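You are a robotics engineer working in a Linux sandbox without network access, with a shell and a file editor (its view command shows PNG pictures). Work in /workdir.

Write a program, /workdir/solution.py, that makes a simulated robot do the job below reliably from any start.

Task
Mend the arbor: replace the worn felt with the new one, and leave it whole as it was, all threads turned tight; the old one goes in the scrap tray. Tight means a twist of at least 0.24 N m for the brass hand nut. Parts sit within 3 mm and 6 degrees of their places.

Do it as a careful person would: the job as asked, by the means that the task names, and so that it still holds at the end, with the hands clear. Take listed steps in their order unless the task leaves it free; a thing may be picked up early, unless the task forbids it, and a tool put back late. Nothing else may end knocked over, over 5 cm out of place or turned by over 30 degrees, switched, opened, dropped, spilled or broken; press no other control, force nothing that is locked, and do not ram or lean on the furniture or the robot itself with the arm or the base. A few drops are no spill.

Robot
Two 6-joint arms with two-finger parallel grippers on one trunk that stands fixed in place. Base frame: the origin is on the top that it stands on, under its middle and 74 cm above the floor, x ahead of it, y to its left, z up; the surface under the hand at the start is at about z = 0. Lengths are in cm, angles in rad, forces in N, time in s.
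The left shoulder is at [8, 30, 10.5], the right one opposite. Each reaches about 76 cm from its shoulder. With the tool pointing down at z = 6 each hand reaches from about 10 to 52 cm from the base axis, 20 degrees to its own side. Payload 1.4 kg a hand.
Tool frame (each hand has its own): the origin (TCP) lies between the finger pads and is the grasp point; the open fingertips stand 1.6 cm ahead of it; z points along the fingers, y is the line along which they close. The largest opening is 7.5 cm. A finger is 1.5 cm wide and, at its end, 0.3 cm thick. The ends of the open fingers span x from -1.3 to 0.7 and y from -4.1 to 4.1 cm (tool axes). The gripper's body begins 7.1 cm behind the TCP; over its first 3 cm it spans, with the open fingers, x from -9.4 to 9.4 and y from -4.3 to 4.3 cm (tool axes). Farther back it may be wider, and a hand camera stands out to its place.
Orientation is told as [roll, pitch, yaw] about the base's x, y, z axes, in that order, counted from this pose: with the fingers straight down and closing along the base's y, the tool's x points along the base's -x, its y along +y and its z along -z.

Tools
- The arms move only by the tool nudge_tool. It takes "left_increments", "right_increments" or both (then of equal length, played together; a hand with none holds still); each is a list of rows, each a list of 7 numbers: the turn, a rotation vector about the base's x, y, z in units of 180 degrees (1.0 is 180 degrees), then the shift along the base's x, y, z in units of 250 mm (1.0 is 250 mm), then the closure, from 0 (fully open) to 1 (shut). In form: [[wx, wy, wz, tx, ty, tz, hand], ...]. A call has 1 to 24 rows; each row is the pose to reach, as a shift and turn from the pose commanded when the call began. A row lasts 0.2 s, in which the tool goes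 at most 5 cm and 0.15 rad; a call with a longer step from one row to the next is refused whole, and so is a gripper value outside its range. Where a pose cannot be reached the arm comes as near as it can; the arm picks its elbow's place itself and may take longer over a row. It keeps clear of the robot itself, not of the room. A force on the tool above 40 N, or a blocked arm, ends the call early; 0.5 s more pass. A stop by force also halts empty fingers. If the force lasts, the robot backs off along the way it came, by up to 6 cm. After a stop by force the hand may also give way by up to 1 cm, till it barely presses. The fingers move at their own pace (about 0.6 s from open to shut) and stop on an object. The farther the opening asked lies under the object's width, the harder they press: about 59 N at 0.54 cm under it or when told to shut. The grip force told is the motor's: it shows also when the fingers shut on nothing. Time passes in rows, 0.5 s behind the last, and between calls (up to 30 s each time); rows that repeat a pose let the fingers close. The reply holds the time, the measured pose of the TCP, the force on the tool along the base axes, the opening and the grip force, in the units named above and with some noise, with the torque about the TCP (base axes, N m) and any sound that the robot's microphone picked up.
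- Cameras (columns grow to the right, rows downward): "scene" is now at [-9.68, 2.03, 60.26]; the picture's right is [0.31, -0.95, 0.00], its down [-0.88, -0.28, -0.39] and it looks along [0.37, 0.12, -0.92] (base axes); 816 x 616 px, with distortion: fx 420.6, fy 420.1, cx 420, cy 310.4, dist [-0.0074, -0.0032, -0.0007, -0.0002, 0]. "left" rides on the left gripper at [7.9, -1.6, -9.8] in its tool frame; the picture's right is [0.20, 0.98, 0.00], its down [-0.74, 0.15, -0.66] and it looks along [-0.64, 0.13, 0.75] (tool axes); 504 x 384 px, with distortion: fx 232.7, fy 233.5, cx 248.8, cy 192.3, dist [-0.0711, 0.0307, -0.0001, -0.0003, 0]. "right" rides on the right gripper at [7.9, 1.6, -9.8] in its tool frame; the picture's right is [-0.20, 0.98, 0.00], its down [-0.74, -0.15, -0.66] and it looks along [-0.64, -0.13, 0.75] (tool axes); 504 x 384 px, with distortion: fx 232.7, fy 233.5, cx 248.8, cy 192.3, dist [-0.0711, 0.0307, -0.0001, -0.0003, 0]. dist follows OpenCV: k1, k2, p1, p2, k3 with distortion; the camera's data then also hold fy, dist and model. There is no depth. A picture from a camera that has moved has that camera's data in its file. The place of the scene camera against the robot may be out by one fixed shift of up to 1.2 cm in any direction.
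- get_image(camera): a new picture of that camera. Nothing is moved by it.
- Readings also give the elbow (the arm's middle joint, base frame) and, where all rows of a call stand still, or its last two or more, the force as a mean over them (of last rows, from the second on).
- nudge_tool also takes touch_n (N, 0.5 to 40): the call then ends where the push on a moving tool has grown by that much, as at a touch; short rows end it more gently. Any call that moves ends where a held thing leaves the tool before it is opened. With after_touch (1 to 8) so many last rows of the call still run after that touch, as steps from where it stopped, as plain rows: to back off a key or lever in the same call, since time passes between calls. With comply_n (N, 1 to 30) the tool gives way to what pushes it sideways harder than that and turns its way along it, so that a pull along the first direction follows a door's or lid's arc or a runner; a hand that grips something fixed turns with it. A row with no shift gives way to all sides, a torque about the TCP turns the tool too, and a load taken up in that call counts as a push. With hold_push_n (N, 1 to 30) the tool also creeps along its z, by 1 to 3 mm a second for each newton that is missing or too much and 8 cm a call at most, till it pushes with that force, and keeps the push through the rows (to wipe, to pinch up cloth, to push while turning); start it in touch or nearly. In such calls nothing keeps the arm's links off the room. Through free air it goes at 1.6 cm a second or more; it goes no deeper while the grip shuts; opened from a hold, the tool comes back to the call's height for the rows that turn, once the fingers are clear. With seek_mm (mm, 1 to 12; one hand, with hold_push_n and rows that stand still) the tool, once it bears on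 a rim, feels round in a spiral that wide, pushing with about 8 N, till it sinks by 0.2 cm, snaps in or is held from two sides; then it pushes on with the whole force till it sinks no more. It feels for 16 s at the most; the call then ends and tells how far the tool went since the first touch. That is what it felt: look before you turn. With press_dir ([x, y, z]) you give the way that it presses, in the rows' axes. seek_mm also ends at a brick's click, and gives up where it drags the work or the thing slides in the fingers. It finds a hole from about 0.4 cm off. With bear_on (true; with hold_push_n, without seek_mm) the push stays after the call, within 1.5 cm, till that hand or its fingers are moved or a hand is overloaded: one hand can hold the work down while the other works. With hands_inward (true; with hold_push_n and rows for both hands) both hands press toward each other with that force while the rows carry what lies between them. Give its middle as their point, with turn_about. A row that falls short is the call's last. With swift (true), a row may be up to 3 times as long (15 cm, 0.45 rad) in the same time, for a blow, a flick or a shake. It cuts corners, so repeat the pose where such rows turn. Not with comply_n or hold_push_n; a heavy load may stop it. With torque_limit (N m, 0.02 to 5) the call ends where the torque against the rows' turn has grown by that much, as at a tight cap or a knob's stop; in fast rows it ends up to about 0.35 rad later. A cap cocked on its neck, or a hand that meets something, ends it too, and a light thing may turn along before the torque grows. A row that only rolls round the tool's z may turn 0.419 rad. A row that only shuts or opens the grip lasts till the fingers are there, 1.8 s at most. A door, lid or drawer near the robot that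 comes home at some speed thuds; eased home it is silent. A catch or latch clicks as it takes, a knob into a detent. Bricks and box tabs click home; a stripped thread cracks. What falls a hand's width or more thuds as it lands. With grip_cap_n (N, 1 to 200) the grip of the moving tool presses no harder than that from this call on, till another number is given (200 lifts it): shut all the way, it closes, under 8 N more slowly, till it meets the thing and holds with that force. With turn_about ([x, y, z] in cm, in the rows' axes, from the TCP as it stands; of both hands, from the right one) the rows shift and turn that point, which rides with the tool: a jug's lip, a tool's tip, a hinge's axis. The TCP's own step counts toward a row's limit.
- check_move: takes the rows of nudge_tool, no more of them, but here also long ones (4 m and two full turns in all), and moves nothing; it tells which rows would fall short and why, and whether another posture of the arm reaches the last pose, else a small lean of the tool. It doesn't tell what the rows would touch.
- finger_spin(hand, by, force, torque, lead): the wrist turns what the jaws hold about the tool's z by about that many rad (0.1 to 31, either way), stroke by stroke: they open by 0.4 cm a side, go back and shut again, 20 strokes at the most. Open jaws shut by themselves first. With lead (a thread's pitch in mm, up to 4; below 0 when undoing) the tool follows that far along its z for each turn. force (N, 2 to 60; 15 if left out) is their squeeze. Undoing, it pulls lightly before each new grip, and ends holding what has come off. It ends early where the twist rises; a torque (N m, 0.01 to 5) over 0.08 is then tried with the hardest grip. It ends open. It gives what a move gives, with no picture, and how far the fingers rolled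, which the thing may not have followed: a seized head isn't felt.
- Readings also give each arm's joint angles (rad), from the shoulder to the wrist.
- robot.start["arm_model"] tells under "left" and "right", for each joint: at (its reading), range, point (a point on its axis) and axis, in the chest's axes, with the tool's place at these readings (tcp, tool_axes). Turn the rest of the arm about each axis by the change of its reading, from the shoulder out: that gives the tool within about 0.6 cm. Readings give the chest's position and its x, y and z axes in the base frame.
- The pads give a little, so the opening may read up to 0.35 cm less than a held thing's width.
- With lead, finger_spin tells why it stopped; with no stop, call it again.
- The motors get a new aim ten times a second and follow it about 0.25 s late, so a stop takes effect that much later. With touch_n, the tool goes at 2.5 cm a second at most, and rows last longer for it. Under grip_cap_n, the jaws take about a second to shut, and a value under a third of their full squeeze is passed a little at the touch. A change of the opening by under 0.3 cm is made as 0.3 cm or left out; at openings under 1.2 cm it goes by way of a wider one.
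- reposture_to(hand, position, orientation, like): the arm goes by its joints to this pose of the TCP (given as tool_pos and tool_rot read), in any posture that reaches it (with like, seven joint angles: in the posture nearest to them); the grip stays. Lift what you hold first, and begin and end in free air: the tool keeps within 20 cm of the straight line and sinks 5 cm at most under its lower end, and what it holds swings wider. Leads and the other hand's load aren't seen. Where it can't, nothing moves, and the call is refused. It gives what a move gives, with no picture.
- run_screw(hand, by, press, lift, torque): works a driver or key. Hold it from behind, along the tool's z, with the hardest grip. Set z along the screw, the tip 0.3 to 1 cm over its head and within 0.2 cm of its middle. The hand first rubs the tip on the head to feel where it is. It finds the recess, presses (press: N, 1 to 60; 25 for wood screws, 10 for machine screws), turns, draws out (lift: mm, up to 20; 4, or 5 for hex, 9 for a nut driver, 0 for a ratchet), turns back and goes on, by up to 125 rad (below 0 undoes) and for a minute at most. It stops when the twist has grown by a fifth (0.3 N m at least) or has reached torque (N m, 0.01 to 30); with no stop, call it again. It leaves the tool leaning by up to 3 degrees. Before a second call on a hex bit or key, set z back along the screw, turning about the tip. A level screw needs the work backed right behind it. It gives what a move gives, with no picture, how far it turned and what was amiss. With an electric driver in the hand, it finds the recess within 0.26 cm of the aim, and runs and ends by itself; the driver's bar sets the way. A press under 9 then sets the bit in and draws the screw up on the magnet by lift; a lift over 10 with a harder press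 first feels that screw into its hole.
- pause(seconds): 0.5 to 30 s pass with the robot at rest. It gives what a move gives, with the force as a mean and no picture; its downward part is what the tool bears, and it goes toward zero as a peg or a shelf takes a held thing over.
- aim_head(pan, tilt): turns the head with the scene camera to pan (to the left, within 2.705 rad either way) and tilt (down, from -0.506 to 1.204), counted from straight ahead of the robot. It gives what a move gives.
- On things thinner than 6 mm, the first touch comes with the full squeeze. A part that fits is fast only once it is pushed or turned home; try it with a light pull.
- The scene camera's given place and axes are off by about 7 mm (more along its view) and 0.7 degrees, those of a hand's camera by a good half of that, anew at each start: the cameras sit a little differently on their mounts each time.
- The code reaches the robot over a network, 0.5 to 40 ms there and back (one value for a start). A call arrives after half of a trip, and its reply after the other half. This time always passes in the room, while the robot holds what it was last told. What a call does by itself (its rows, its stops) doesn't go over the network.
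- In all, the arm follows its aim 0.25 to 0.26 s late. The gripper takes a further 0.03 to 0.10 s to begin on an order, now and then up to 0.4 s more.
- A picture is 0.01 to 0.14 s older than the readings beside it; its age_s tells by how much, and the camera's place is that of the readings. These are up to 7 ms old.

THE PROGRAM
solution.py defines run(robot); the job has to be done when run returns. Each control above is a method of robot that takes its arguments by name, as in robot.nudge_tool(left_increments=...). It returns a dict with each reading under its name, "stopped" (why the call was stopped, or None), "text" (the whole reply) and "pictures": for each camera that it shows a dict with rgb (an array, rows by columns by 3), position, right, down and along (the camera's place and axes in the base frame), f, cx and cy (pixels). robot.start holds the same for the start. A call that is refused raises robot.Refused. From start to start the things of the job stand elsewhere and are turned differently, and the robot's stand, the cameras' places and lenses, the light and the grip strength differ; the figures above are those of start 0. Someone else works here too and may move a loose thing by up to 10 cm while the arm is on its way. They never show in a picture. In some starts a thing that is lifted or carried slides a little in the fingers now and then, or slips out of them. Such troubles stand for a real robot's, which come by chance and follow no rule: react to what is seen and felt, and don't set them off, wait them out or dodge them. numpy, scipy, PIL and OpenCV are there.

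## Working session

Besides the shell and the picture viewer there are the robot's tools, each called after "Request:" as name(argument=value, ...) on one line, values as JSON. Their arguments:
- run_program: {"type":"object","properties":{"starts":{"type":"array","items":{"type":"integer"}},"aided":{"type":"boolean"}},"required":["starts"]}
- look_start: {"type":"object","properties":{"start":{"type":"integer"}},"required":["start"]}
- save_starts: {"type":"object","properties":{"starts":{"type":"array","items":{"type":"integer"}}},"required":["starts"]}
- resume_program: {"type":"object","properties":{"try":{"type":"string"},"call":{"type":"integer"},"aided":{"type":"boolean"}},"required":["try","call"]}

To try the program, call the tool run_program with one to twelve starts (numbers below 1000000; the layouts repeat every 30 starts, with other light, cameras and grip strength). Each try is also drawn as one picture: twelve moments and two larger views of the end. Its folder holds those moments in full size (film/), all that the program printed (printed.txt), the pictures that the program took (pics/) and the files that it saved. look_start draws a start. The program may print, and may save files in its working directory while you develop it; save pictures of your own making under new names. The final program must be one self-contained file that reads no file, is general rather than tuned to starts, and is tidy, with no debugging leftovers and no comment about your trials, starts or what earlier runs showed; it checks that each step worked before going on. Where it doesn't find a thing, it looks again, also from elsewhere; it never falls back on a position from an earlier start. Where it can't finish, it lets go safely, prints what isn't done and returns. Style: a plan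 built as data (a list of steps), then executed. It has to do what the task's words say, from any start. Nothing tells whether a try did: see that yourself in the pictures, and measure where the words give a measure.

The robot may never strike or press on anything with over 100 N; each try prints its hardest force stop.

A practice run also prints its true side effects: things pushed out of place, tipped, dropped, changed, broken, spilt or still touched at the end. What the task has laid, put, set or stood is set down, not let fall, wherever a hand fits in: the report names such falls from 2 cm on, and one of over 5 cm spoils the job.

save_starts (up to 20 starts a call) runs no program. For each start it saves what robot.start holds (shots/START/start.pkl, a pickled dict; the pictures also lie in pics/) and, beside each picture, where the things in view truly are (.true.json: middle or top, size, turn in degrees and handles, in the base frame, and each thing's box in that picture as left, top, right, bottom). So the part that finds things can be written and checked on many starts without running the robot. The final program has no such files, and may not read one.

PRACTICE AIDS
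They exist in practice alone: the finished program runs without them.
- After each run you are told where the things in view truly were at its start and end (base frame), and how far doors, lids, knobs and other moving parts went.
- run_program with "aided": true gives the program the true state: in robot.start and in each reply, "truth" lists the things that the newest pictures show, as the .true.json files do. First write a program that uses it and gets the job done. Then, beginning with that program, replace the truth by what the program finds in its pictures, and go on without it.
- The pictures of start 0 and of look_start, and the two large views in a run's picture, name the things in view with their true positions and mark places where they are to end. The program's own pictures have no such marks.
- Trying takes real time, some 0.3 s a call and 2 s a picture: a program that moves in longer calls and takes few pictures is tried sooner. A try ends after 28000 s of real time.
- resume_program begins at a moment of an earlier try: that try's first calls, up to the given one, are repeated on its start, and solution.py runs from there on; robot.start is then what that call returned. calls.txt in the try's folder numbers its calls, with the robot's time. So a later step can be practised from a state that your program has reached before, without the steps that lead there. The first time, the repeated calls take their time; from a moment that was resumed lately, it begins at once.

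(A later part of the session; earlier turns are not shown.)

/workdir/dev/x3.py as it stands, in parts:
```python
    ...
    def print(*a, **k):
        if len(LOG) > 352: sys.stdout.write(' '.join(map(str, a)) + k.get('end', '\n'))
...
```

```bash
cd /workdir; sed -n '/#92 /,/lay_aside steel/p' runs/051_start18/trace.txt | cut -c1-200 | head -150
```

```text
   #92 t190 n23 d [ 0.72  0.   -0.4 ] w3.08 -> [20.38  9.22 14.87] yaw-2.643 F [0.0, -3.8, 0.9] Mz 0.04 gap 4.95
    #93 pic left [('brass', [19.3, 7.8, 13.6], 50)]
    arbor [ 0.03  0.07 -0.02] tilt[ 0.  -0.1] [(0.9, 147)] tool [19.02  7.03 15.  ]
   gauge 15.04 (0.23, 56) of 3
   TROUBLE in regrip_nut the brass hand nut does not show in its place on the spindle [(0.23, 56), (0.22, 60), (0.18, 55)]
recover . brass hand nut
  #94 t197 n1 d [0. 0. 0.] w0.00 -> [20.34  9.16 14.84] yaw-2.644 F [0.0, -0.4, 0.3] Mz 0.01 gap 7.5
  #95 t198 n3 d [ 0.04 -0.05  1.93] w-0.00 -> [20.41  9.05 16.62] yaw-2.649 F [1.6, -0.7, -1.0] Mz -0.02 gap 7.5
on_spindle brass hand nut
 travel (19.06,6.91,17.10,0)
   #96 t202 n12 d [-0.35 -0.09  0.48] w1.60 -> [20.08  9.06 17.29] yaw-1.058 F [-0.8, -0.1, -0.4] Mz -0.04 gap 7.5
   #97 pic left
   arbor [-0.02 -0.24  0.01] tilt[0.2 0.3] [(0.9, 148)] tool [19.07  6.9  17.21]
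  gauge -1.00 (0.2, 64) of 6
  #98 pic left
  find brass hand nut [19.57  7.68  1.81] axis[0.28 0.69 0.66] [(0.84, 117), (0.84, 117), (0.79, 117)] 18
on_spindle = True
pick_up brass hand nut
  #99 t203 n1 d [0. 0. 0.] w0.00 -> [20.04  9.02 17.28] yaw-1.054 F [-0.4, 0.4, -0.3] Mz -0.03 gap 5.31
 come_to_pick brass hand nut
  come_above array . array
    #101 t207 n14 d [0.55 0.83 1.2 ] w-0.84 -> [20.59  9.6  18.43] yaw-1.890 F [0.4, -2.0, 1.2] Mz 0.05 gap 5.31
  come_above = .
 come_to_pick = ([19.72  8.08 14.53 -0.91 -0.35],1.45)
   #102 pic left
   find brass hand nut [19.31  7.86  1.66] axis[0.11 0.57 0.81] [(0.84, 115), (0.83, 115), (0.83, 113)] 18
   #103 t210 n12 d [-0.21  0.61 -1.11] w-0.00 -> [20.4  10.39 17.26] yaw-1.885 F [-0.7, -0.2, -0.7] Mz 0.01 gap 5.31
   #104 pic left
   find brass hand nut [19.3   7.81  1.7 ] axis[0.12 0.64 0.76] [(0.8, 114), (0.79, 119), (0.79, 112)] 18
   #105 t213 n11 d [-0.01 -0.23  0.07] w-0.00 -> [20.44 10.07 17.43] yaw-1.894 F [0.3, 0.7, 0.9] Mz -0.01 gap 5.31
   #106 pic left
   find brass hand nut [19.28  7.77  1.69] axis[0.14 0.63 0.76] [(0.86, 111), (0.85, 114), (0.85, 113)] 18
  #107 t216 n6 d [-0.17  0.12 -3.29] w0.00 -> [20.21 10.3  14.17] yaw-1.892 F [-0.3, 1.0, -1.2] Mz -0.08 gap 5.31
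  #108 pic left
  find brass hand nut [19.41  7.72  1.91] axis[-0.06  0.88  0.48] [(0.78, 115), (0.78, 111), (0.74, 112)] 18
  TROUBLE in pick_up the brass hand nut lies otherwise than it seemed [(0.67, 113), (0.78, 115), (0.55, 157)]
recover . brass hand nut
  #109 t217 n1 d [0. 0. 0.] w0.00 -> [20.23 10.33 14.17] yaw-1.890 F [0.2, 0.3, 0.0] Mz 0.07 gap 7.5
  #110 t218 n3 d [ 0.05 -0.06  2.69] w0.00 -> [20.29 10.27 16.76] yaw-1.889 F [-2.8, 2.3, -4.0] Mz -0.01 gap 7.5
pick_up brass hand nut
  #111 t219 n1 d [0. 0. 0.] w0.00 -> [20.2  10.23 16.76] yaw-1.890 F [-0.1, 0.3, 0.9] Mz -0.01 gap 5.31
 come_to_pick brass hand nut
  come_above array . array
    #113 t221 n4 d [ 0.07 -0.22  1.7 ] w0.49 -> [20.36 10.01 18.39] yaw-1.407 F [2.4, -0.6, 1.7] Mz -0.08 gap 5.31
  come_above = .
 come_to_pick = ([19.36  8.14 14.63 -0.41 -0.35],1.45)
   #114 pic left
   find brass hand nut [19.24  7.79  1.81] axis[-0.29  0.6   0.74] [(0.71, 112), (0.67, 113), (0.65, 119)] 18
   TROUBLE in steer the brass hand nut lies otherwise than it seemed [(0.51, 116), (0.64, 114), (0.51, 154)]
recover . brass hand nut
  #115 t222 n1 d [0. 0. 0.] w0.00 -> [20.4   9.98 18.43] yaw-1.405 F [-0.3, 0.5, -1.3] Mz -0.02 gap 7.5
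pick_up brass hand nut
  #116 t223 n1 d [0. 0. 0.] w0.00 -> [20.39 10.03 18.43] yaw-1.405 F [-0.3, 1.2, -0.8] Mz 0.02 gap 5.31
 come_to_pick brass hand nut
  come_above array . array
    #118 t224 n3 d [-0.4   0.08 -0.1 ] w0.29 -> [20.   10.   18.38] yaw-1.127 F [1.2, -0.8, 0.1] Mz -0.04 gap 5.31
  come_above = .
 come_to_pick = ([19.06  8.18 14.52 -0.1  -0.35],1.45)
   #119 pic left
   find brass hand nut [19.34  7.73  1.82] axis[0.3  0.68 0.67] [(0.79, 117), (0.79, 116), (0.79, 116)] 18
   TROUBLE in steer the brass hand nut lies otherwise than it seemed [(0.53, 119), (0.52, 115), (0.42, 161)]
recover . brass hand nut
  #120 t226 n1 d [0. 0. 0.] w0.00 -> [20.02 10.   18.38] yaw-1.127 F [0.4, -0.7, -0.1] Mz 0.0 gap 7.5
pick_up brass hand nut
  #121 t227 n1 d [0. 0. 0.] w0.00 -> [20.01 10.   18.37] yaw-1.129 F [0.0, 0.9, 1.2] Mz -0.01 gap 5.31
 come_to_pick brass hand nut
  come_above array . array
    #123 t229 n6 d [ 0.31 -0.24 -0.13] w-0.74 -> [20.15  9.86 18.35] yaw-1.848 F [-1.3, 1.0, 0.4] Mz -0.04 gap 5.31
  come_above = .
 come_to_pick = ([19.58  8.34 14.34 -0.91 -0.7 ],1.45)
   #124 pic left
   find brass hand nut [19.06  7.96  1.82] axis[0.34 0.67 0.66] [(0.83, 115), (0.78, 116), (0.78, 116)] 36
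   #125 t232 n12 d [-0.09  0.3  -0.96] w0.00 -> [20.1  10.14 17.25] yaw-1.843 F [-0.2, 0.3, -0.9] Mz 0.01 gap 5.31
   #126 pic left
   find brass hand nut [19.07  8.    1.82] axis[0.31 0.69 0.66] [(0.81, 118), (0.8, 117), (0.79, 118)] 36
  #127 t235 n6 d [-0.09  0.06 -3.24] w0.00 -> [20.04 10.15 14.12] yaw-1.850 F [1.5, -0.3, 1.3] Mz -0.03 gap 5.31
  #128 pic left
  find brass hand nut [19.37  8.41  1.83] axis[0.28 0.71 0.65] [(0.86, 120), (0.85, 119), (0.78, 118)] 36
  #129 t237 n1 d [ 0.21  0.42 -0.05] w0.00 -> [20.31 10.61 14.06] yaw-1.846 F [0.5, -0.8, 0.7] Mz 0.04 gap 5.31
   #130 t238 n1 d [0. 0. 0.] w0.00 -> [20.32 10.6  14.04] yaw-1.846 F [-1.0, -0.6, 0.0] Mz -0.02 gap 3.45
  #131 t240 n5 d [ 0.1  -0.08  4.35] w0.00 -> [20.23 10.75 18.15] yaw-1.835 F [-1.3, 0.1, -2.8] Mz 0.0 gap 3.45
   #132 pic left [('brass', [19.1, 8.0, 17.7], 50)]
  grasp [-0.59  0.01  0.91] tilt[ 9.4 -0. ] [(0.7, 84), (0.77, 86)]
come_over array 0.00 array
 come_above array . array
   #134 t244 n15 d [ 10.91  -9.13 -10.86] w0.51 -> [31.26  1.54  7.43] yaw-1.330 F [4.1, -4.5, -0.4] Mz -0.02 gap 3.45
 come_above = .
come_over = [30. -1.  0.]
  #135 pic left [('brass', [30.7, -0.6, 5.1], 7)]
 grasp [-0.51  0.03  0.82] tilt[ 9.4 -0. ] [(0.96, 85), (0.96, 84)]
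set_down [30. -1.  0.]
  #136 t246 n3 d [-0.31  0.46 -3.55] w0.00 -> [30.93  1.86  3.84] yaw-1.328 F [1.5, -1.2, 0.8] Mz 0.0 gap 3.45
  #137 t247 n4 d [-0.    0.03 -1.12] w-0.00 -> [31.01  1.87  3.53] yaw-1.334 F [-0.5, 1.9, 2.5] Mz 0.0 gap 3.45
   #138 t248 n1 d [0. 0. 0.] w0.00 -> [31.02  1.87  3.4 ] yaw-1.335 F [-1.6, -0.2, 0.7] Mz 0.02 gap 4.95
  #139 t249 n3 d [ 0.04 -0.04  3.99] w-0.01 -> [31.03  1.86  6.6 ] yaw-1.337 F [-5.2, 7.7, -0.9] Mz -0.03 gap 4.95
  #140 pic left [('brass', [30.3, -0.2, 1.0], 0)]
  find brass hand nut [29.94 -1.24  1.7 ] axis[-0.  0.  1.] [(0.91, 120), (0.37, 164)] 2
take_off steel flange
  #141 t250 n1 d [0. 0. 0.] w0.00 -> [31.11  1.89  6.63] yaw-1.337 F [1.8, -0.2, -0.3] Mz 0.0 gap 7.5
 travel (19.06,6.91,16.80,0)
   #142 t252 n8 d [-11.05   7.05  10.2 ] w0.28 -> [20.08  8.62 17.04] yaw-1.059 F [1.4, -3.1, 2.2] Mz -0.03 gap 7.5
   #143 pic left
   arbor [-0.01 -0.19  0.  ] tilt[0.2 0.3] [(0.87, 146)] tool [19.04  6.48 16.99]
   #144 t256 n15 d [-0.11  0.5  -4.05] w0.01 -> [19.78  9.41 12.97] yaw-1.038 F [1.5, -0.7, 0.7] Mz 0.0 gap 7.5
   #145 pic left
   arbor [-0.05 -0.26  0.07] tilt[0.2 0.1] [(0.9, 148)] tool [18.84  7.26 12.69]
   #146 t259 n11 d [ 0.17 -0.44  0.1 ] w-0.01 -> [19.99  9.01 13.16] yaw-1.049 F [-0.2, -0.8, -0.2] Mz 0.02 gap 7.5
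   #147 pic left
   arbor [-0.03 -0.2   0.08] tilt[0.3 0.1] [(0.89, 148)] tool [19.01  6.88 12.91]
   #148 t260 n1 d [0. 0. 0.] w0.00 -> [19.99  8.97 13.17] yaw-1.051 F [-0.6, 0.1, 0.0] Mz -0.05 gap 4.11
 lift_off
   #149 t262 n5 d [ 0.03 -0.04  3.68] w0.00 -> [20.04  8.82 16.48] yaw-1.049 F [1.7, -1.6, -1.3] Mz -0.01 gap 4.11
    #150 pic left [('steel', [19.1, 6.8, 15.0], 5)]
   grasp [-0.17  0.03  0.85] tilt[ 0.1 -0. ] [(0.89, 89), (0.9, 90)]
come_over array 0.00 array
 come_above array . array
   #152 t267 n15 d [-10.52   5.43  -8.55] w-0.80 -> [ 9.49 14.33  8.33] yaw-1.848 F [0.3, -2.0, 1.2] Mz 0.05 gap 4.11
 come_above = .
come_over = [ 8. 12.  0.]
  #153 pic left [('steel', [7.4, 12.0, 6.6], 0)]
 grasp [-0.18  0.03  0.86] tilt[ 0.1 -0. ] [(0.98, 90), (0.98, 90)]
set_down [ 8. 12.  0.]
  #154 t268 n4 d [ 0.09  0.27 -4.94] w-0.00 -> [ 9.44 14.61  3.28] yaw-1.852 F [0.7, 4.3, -2.1] Mz -0.03 gap 4.11
  #155 t270 n4 d [ 0.06 -0.17 -1.05] w0.00 -> [ 9.55 14.32  2.32] yaw-1.855 F [-0.6, 0.4, 0.7] Mz -0.02 gap 4.11
   #156 t270 n1 d [0. 0. 0.] w0.00 -> [ 9.58 14.33  2.33] yaw-1.854 F [-0.2, -0.5, -0.3] Mz 0.02 gap 5.61
  #157 t272 n4 d [ 0.02 -0.14  6.  ] w-0.00 -> [ 9.62 14.35  8.01] yaw-1.857 F [0.7, 0.8, -0.7] Mz -0.03 gap 5.61
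  #158 pic left [('steel', [7.6, 12.0, 0.6], 0)]
  find steel flange [ 7.91 11.97  0.59] axis[ 0. -0.  1.] [(1.0, 84)] 1
take_off worn felt
  #159 t273 n1 d [0. 0. 0.] w0.00 -> [ 9.63 14.35  8.01] yaw-1.855 F [0.6, -0.1, 0.1] Mz 0.01 gap 7.5
 travel (19.06,6.91,16.80,0)
   #160 t276 n12 d [10.41 -5.47  8.83] w0.80 -> [20.08  8.93 17.08] yaw-1.042 F [-3.2, 4.6, -3.2] Mz 0.06 gap 7.5
   #161 pic left
   arbor [ 0.01 -0.15  0.01] tilt[0.2 0.2] [(0.89, 148)] tool [19.13  6.85 16.99]
   #162 t280 n17 d [-0.16  0.18 -6.11] w-0.01 -> [19.99  9.09 10.89] yaw-1.051 F [-3.0, 2.8, -0.8] Mz 0.05 gap 7.5
   #163 pic left
   arbor [ 0.01 -0.18  0.07] tilt[0.2 0.1] [(0.87, 149)] tool [19.05  6.96 10.65]
   #164 t283 n11 d [-0.   -0.08  0.13] w0.00 -> [19.91  8.97 11.07] yaw-1.049 F [-1.2, 0.3, -1.4] Mz 0.0 gap 7.5
   #165 pic left
   arbor [-0.02 -0.18  0.06] tilt[0.2 0.1] [(0.89, 149)] tool [19.    6.86 10.77]
   #166 t285 n1 d [0. 0. 0.] w0.00 -> [19.86  8.92 11.04] yaw-1.051 F [1.1, -1.4, 1.1] Mz -0.04 gap 5.34
 lift_off
   #167 t287 n8 d [ 0.04 -0.06  5.82] w0.00 -> [20.06  8.85 16.8 ] yaw-1.049 F [-0.2, 0.9, -1.8] Mz 0.0 gap 5.73
    #168 pic left [('worn ', [19.1, 6.8, 15.6], 5)]
   grasp [-0.11  0.02 -0.27] tilt[-0. -0.] [(0.78, 87), (0.79, 87)]
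come_over ([15.11 -9.77  0.  ]) 0.40
 come_above array . array
   #170 t290 n12 d [ -3.   -16.18  -9.43] w-0.69 -> [16.94 -7.21  7.66] yaw-1.735 F [-1.5, 9.7, -2.9] Mz 0.01 gap 5.73
 come_above = .
come_over = [15.11 -9.77  0.4 ]
```

```bash
cd /workdir; sed -n '/^screw_on/,$p' runs/051_start18/trace.txt | grep -v -E "arbor \[|^ *turn_nut (-?0.02)" | cut -c1-175 | head -220; cat dev/tight.py
```

```text
import sys,re,glob
for d in sys.argv[1:]:
    for f in sorted(glob.glob(f'/workdir/runs/{d}*/trace.txt')):
        L=open(f).read().split('\n')
        try: i=next(k for k,l in enumerate(L) if l.lstrip().startswith('twist_nut'))
        except StopIteration: continue
        print('==',f.split('/')[-2]); cur=[]; fz=[]; ys=[]; head=''
        def flush():
            if cur: print('  ',head,'Fz%.0f'%(sum(fz)/len(fz)),'d%.2f'%(ys[-1]-ys[0]),' '.join(cur if len(cur)<13 else cur[:4]+['..']+cur[-7:]))
        for k,l in enumerate(L[i:],i):
            if 'twist_nut' in l and '=' not in l or 'UNDO' in l: 
                flush(); cur=[]; fz=[]; ys=[]; head=' '.join(l.split()[-3:-1])+':'
            m=re.search(r'yaw(\S+) F \[\S+ \S+ (\S+)\] Mz (\S+) gap (\S+)',l)
            if m and 'turn_nut' in L[k-1]: cur.append('%d'%round(abs(100*float(m.group(3))))); fz.append(float(m.group(2))); ys.append(float(m.group(1)))
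        flush()
```

```bash
cd /workdir; python3 dev/tight.py 051 050 | cut -c1-150; grep -n "screw_on\|tighten\|ease" runs/051_start18/trace.txt; sed -n '/screw_on/,$p' runs/051_start18/trace.txt | grep -v -E "arbor \[|^ *turn_nut (-?0.02)|n1 d" | cut -c1-165 | head -150
```

```text
== 051_start18
   0.65 0.90: Fz7 d-0.02 4 24 29 63 59 76
   -0.42 -1.20: Fz-8 d0.35 1 9 3 3 .. 1 3 6 8 8 8 10
   0.60 0.00: Fz2 d0.73 3 6 5 4 .. 60 70 8 10 9 5 9
   0.65 0.90: Fz6 d-0.02 13 32 50 60 67
   -0.42 -1.20: Fz-6 d0.08 3 1 14 19 15 21 31 48
   0.60 0.00: Fz0 d-0.07 6 11 21 31 35 45 55 70
== 050_start13
   0.65 0.90: Fz8 d-0.02 16 32 43 57 72
   -0.42 -1.20: Fz-7 d0.35 1 4 0 7 .. 2 1 7 3 3 6 7
   0.60 0.00: Fz3 d0.73 9 11 9 3 .. 59 72 10 7 8 3 14
   0.65 0.90: Fz6 d-0.00 18 32 45 68
   -0.42 -1.20: Fz-8 d0.09 10 4 11 6 17 23 36 42 46
   0.60 0.00: Fz2 d-0.06 11 3 21 26 45 48 47 62
== 050_start17
   0.65 0.90: Fz6 d-0.00 27 39 54 68
   -0.42 -1.20: Fz-7 d0.35 7 6 5 4 .. 9 8 5 6 8 10 4
   0.60 0.00: Fz3 d0.98 3 5 11 7 .. 48 75 6 6 5 9 6
   0.65 0.90: Fz8 d-0.03 1 23 36 57 59 80
   -0.42 -1.20: Fz-2 d0.06 7 7 25 25 30 39 50
   0.60 0.00: Fz-0 d-0.02 8 15 30 43 66
== 050_start19
   0.65 0.90: Fz6 d-0.02 11 33 42 58 76
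   -0.42 -1.20: Fz-8 d0.08 1 7 9 15 27 34 42 51
   0.60 0.00: Fz3 d-0.06 8 18 30 35 44 58 59 75
== 050_start21
   0.65 0.90: Fz7 d-0.01 21 32 44 64 72
   -0.42 -1.20: Fz-7 d0.01 17 29 37 56
   0.60 0.00: Fz1 d-0.05 2 12 29 35 45 57 65
== 050_start23
   0.65 0.90: Fz6 d-0.04 11 27 47 57 59 65 85
   -0.42 -1.20: Fz-8 d0.35 1 3 6 4 .. 1 2 2 1 1 4 7
   0.60 0.00: Fz2 d1.87 14 9 8 3 .. 88 9 9 6 5 8 18
   0.65 0.90: Fz6 d-0.50 6 8 7 12 .. 7 9 16 16 40 49 66
   -0.42 -1.20: Fz-6 d0.05 6 6 13 14 29 44
   0.60 0.00: Fz3 d-0.09 8 11 11 33 41 42 56 57 68
== 050_start27
   0.65 0.90: Fz6 d-0.01 14 31 41 72
   -0.42 -1.20: Fz-5 d0.06 7 5 9 30 37 41 47
   0.60 0.00: Fz0 d-0.05 3 17 29 33 42 56 67
== 050_start28
   0.65 0.90: Fz7 d-0.03 11 30 36 60 56 74
   -0.42 -1.20: Fz-8 d0.04 9 1 13 20 39 45
   0.60 0.00: Fz1 d-0.05 10 24 34 44 55 60 72
== 050_start29
   0.65 0.90: Fz7 d-0.02 17 39 44 58 67
   -0.42 -1.20: Fz-8 d0.06 0 8 18 27 36 42 48
   0.60 0.00: Fz1 d-0.07 3 13 28 35 49 56 56 72
== 050_start6
   0.65 0.90: Fz7 d-0.01 11 29 46 63 82
   -0.42 -1.20: Fz-8 d0.07 6 11 14 23 32 37 44
   0.60 0.00: Fz1 d-0.04 11 22 28 49 46 70
== 050_start8
   0.65 0.90: Fz7 d-0.26 14 26 42 56 .. 19 28 41 48 57 58 75
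   -0.42 -1.20: Fz-10 d0.04 2 10 15 28 46
   0.60 0.00: Fz0 d-0.01 7 34 42 62
== 050_start9
   0.65 0.90: Fz7 d-0.01 19 34 40 61 71
   -0.42 -1.20: Fz-8 d0.08 0 8 8 20 36 34 40 51
   0.60 0.00: Fz1 d-0.07 2 13 17 31 39 51 60 64
719: ease_nut
749:  screw_on brass hand nut
  screw_on brass hand nut
   regrip_nut 1.60
      #420 pic left [('brass', [19.0, 7.0, 13.1], 0)]
     gauge 14.08 (0.92, 64) of 3
   turn_nut -3.20 0.90 0.05
     #423 t716 n24 d [ 0.22  0.31 -0.75] w-1.19 -> [19.8   8.82 14.41] yaw-0.628 F [-1.4, 1.1, 5.7] Mz 0.09 gap 3.45
     #424 t721 n24 d [ 0.37  0.13 -0.18] w-1.19 -> [20.23  9.15 14.25] yaw-1.831 F [1.2, -1.6, 6.7] Mz 0.09 gap 3.42
     #425 t725 n16 d [ 0.11 -0.06 -0.25] w-0.80 -> [20.39  9.17 13.93] yaw-2.627 F [1.1, -0.7, 5.9] Mz 0.05 gap 3.42
   regrip_nut 1.60
     #427 t731 n23 d [-0.77 -0.32  0.89] w-3.08 -> [19.58  8.5  13.94] yaw0.548 F [3.1, -4.7, 2.0] Mz 0.05 gap 4.92
      #428 pic left [('brass', [19.0, 7.0, 13.0], 0)]
     gauge 13.98 (0.89, 63) of 3
   turn_nut -3.20 0.90 0.05
     #431 t740 n24 d [ 0.22  0.31 -0.76] w-1.19 -> [19.82  8.83 14.1 ] yaw-0.627 F [-0.2, 0.0, 3.3] Mz 0.05 gap 3.45
     #432 t745 n24 d [ 0.37  0.13 -0.19] w-1.19 -> [20.19  9.12 13.98] yaw-1.827 F [0.3, 1.0, 4.2] Mz 0.06 gap 3.45
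     #433 t751 n16 d [ 0.1  -0.07 -0.25] w-0.80 -> [20.48  9.19 13.6 ] yaw-2.630 F [1.6, -5.7, 8.0] Mz 0.06 gap 3.45
   regrip_nut 1.60
     #435 t757 n23 d [-0.8  -0.5   0.83] w-3.08 -> [19.59  8.42 13.8 ] yaw0.537 F [4.6, -3.4, 2.7] Mz -0.07 gap 4.95
      #436 pic left [('new f', [19.0, 7.0, 9.6], 0), ('steel', [19.0, 7.0, 11.4], 0), ('brass', [19.0, 7.0, 12.9], 0)]
     gauge 13.96 (0.91, 57) of 3
   turn_nut -3.20 0.90 0.05
     #439 t766 n24 d [ 0.22  0.31 -0.75] w-1.19 -> [19.76  8.85 14.11] yaw-0.614 F [0.5, 0.0, 6.9] Mz 0.09 gap 3.45
     #440 t767 n24 d [ 0.37  0.13 -0.18] w-1.19 -> [19.85  8.91 14.2 ] yaw-0.729 F [0.2, -1.7, 0.2] Mz -0.13 gap 3.45 stopped in row 5 (left hand): the torque grew b
   turn_nut = stopped in row 5 (left hand): the torque grew by the amount asked; the commanded pose is now the measured one
twist_nut 0.65 0.90 0.70
 regrip_nut 0.32 150
    #443 pic left
   gauge 13.99 (0.97, 64) of 3
  #446 t772 n4 d [-0.01  0.02 -0.9 ] w-0.00 -> [19.86  8.82 14.4 ] yaw-0.726 F [3.5, -3.3, 7.7] Mz -0.03 gap 3.42
twist_nut = True
twist_nut -0.42 -1.20 0.35
 regrip_nut 0.24 150
    #454 pic left
   gauge 13.98 (0.98, 56) of 3
  #457 t781 n4 d [ 0.01 -0.01  1.15] w0.00 -> [19.8   9.02 14.33] yaw-0.810 F [0.5, 2.1, -7.3] Mz 0.18 gap 3.48
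twist_nut = True
twist_nut 0.60 0.00 0.70
 regrip_nut 0.37 150
    #468 pic left
   gauge 13.97 (0.95, 64) of 3
    #470 pic left
   gauge 13.97 (0.97, 64) of 3
twist_nut = True
 #483 t800 n4 d [ 0.01 -0.02  2.92] w0.00 -> [20.15  8.9  17.1 ] yaw-0.832 F [-2.7, 3.0, -3.7] Mz 0.03 gap 7.5
travel [24.   19.99 16.8   0.  ]
  #484 t804 n13 d [ 4.   12.46 -0.13] w0.33 -> [23.98 21.41 16.96] yaw-0.503 F [-4.8, 1.2, -4.3] Mz -0.09 gap 7.5
```

```bash
cd /workdir; grep -l Traceback runs/*/trace.txt | head; for f in $(grep -l Traceback runs/0[345]*/trace.txt); do tail -3 $f | cut -c1-150; done | head -30; grep -l -i "crack" runs/*/trace.txt | head; awk '{print length}' src/*.py | sort -n | tail -12 | tr '\n' ' '; python3 -c "import numpy, scipy, cv2, sys; print(numpy.__version__, scipy.__version__, cv2.__version__, sys.version)"; python3 -m pyflakes --version
```

```text
runs/010_start2/trace.txt
runs/011_start2/trace.txt
runs/023_start2/trace.txt
runs/024_start2/trace.txt
runs/032_start4/trace.txt
    raise Trouble(f'the arm was stopped ({stopped})')
<run_path>.Trouble: the arm was stopped (stopped in row 2 (left hand): the force on the tool passed its limit at 40 N (the readings are from after the
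132 132 132 132 132 134 134 136 137 140 142 142 2.3.5 1.16.1 4.12.0 3.13.15 (main, Aug  5 2026, 12:25:43) [GCC 15.3.0]
python3.13: No module named pyflakes
```

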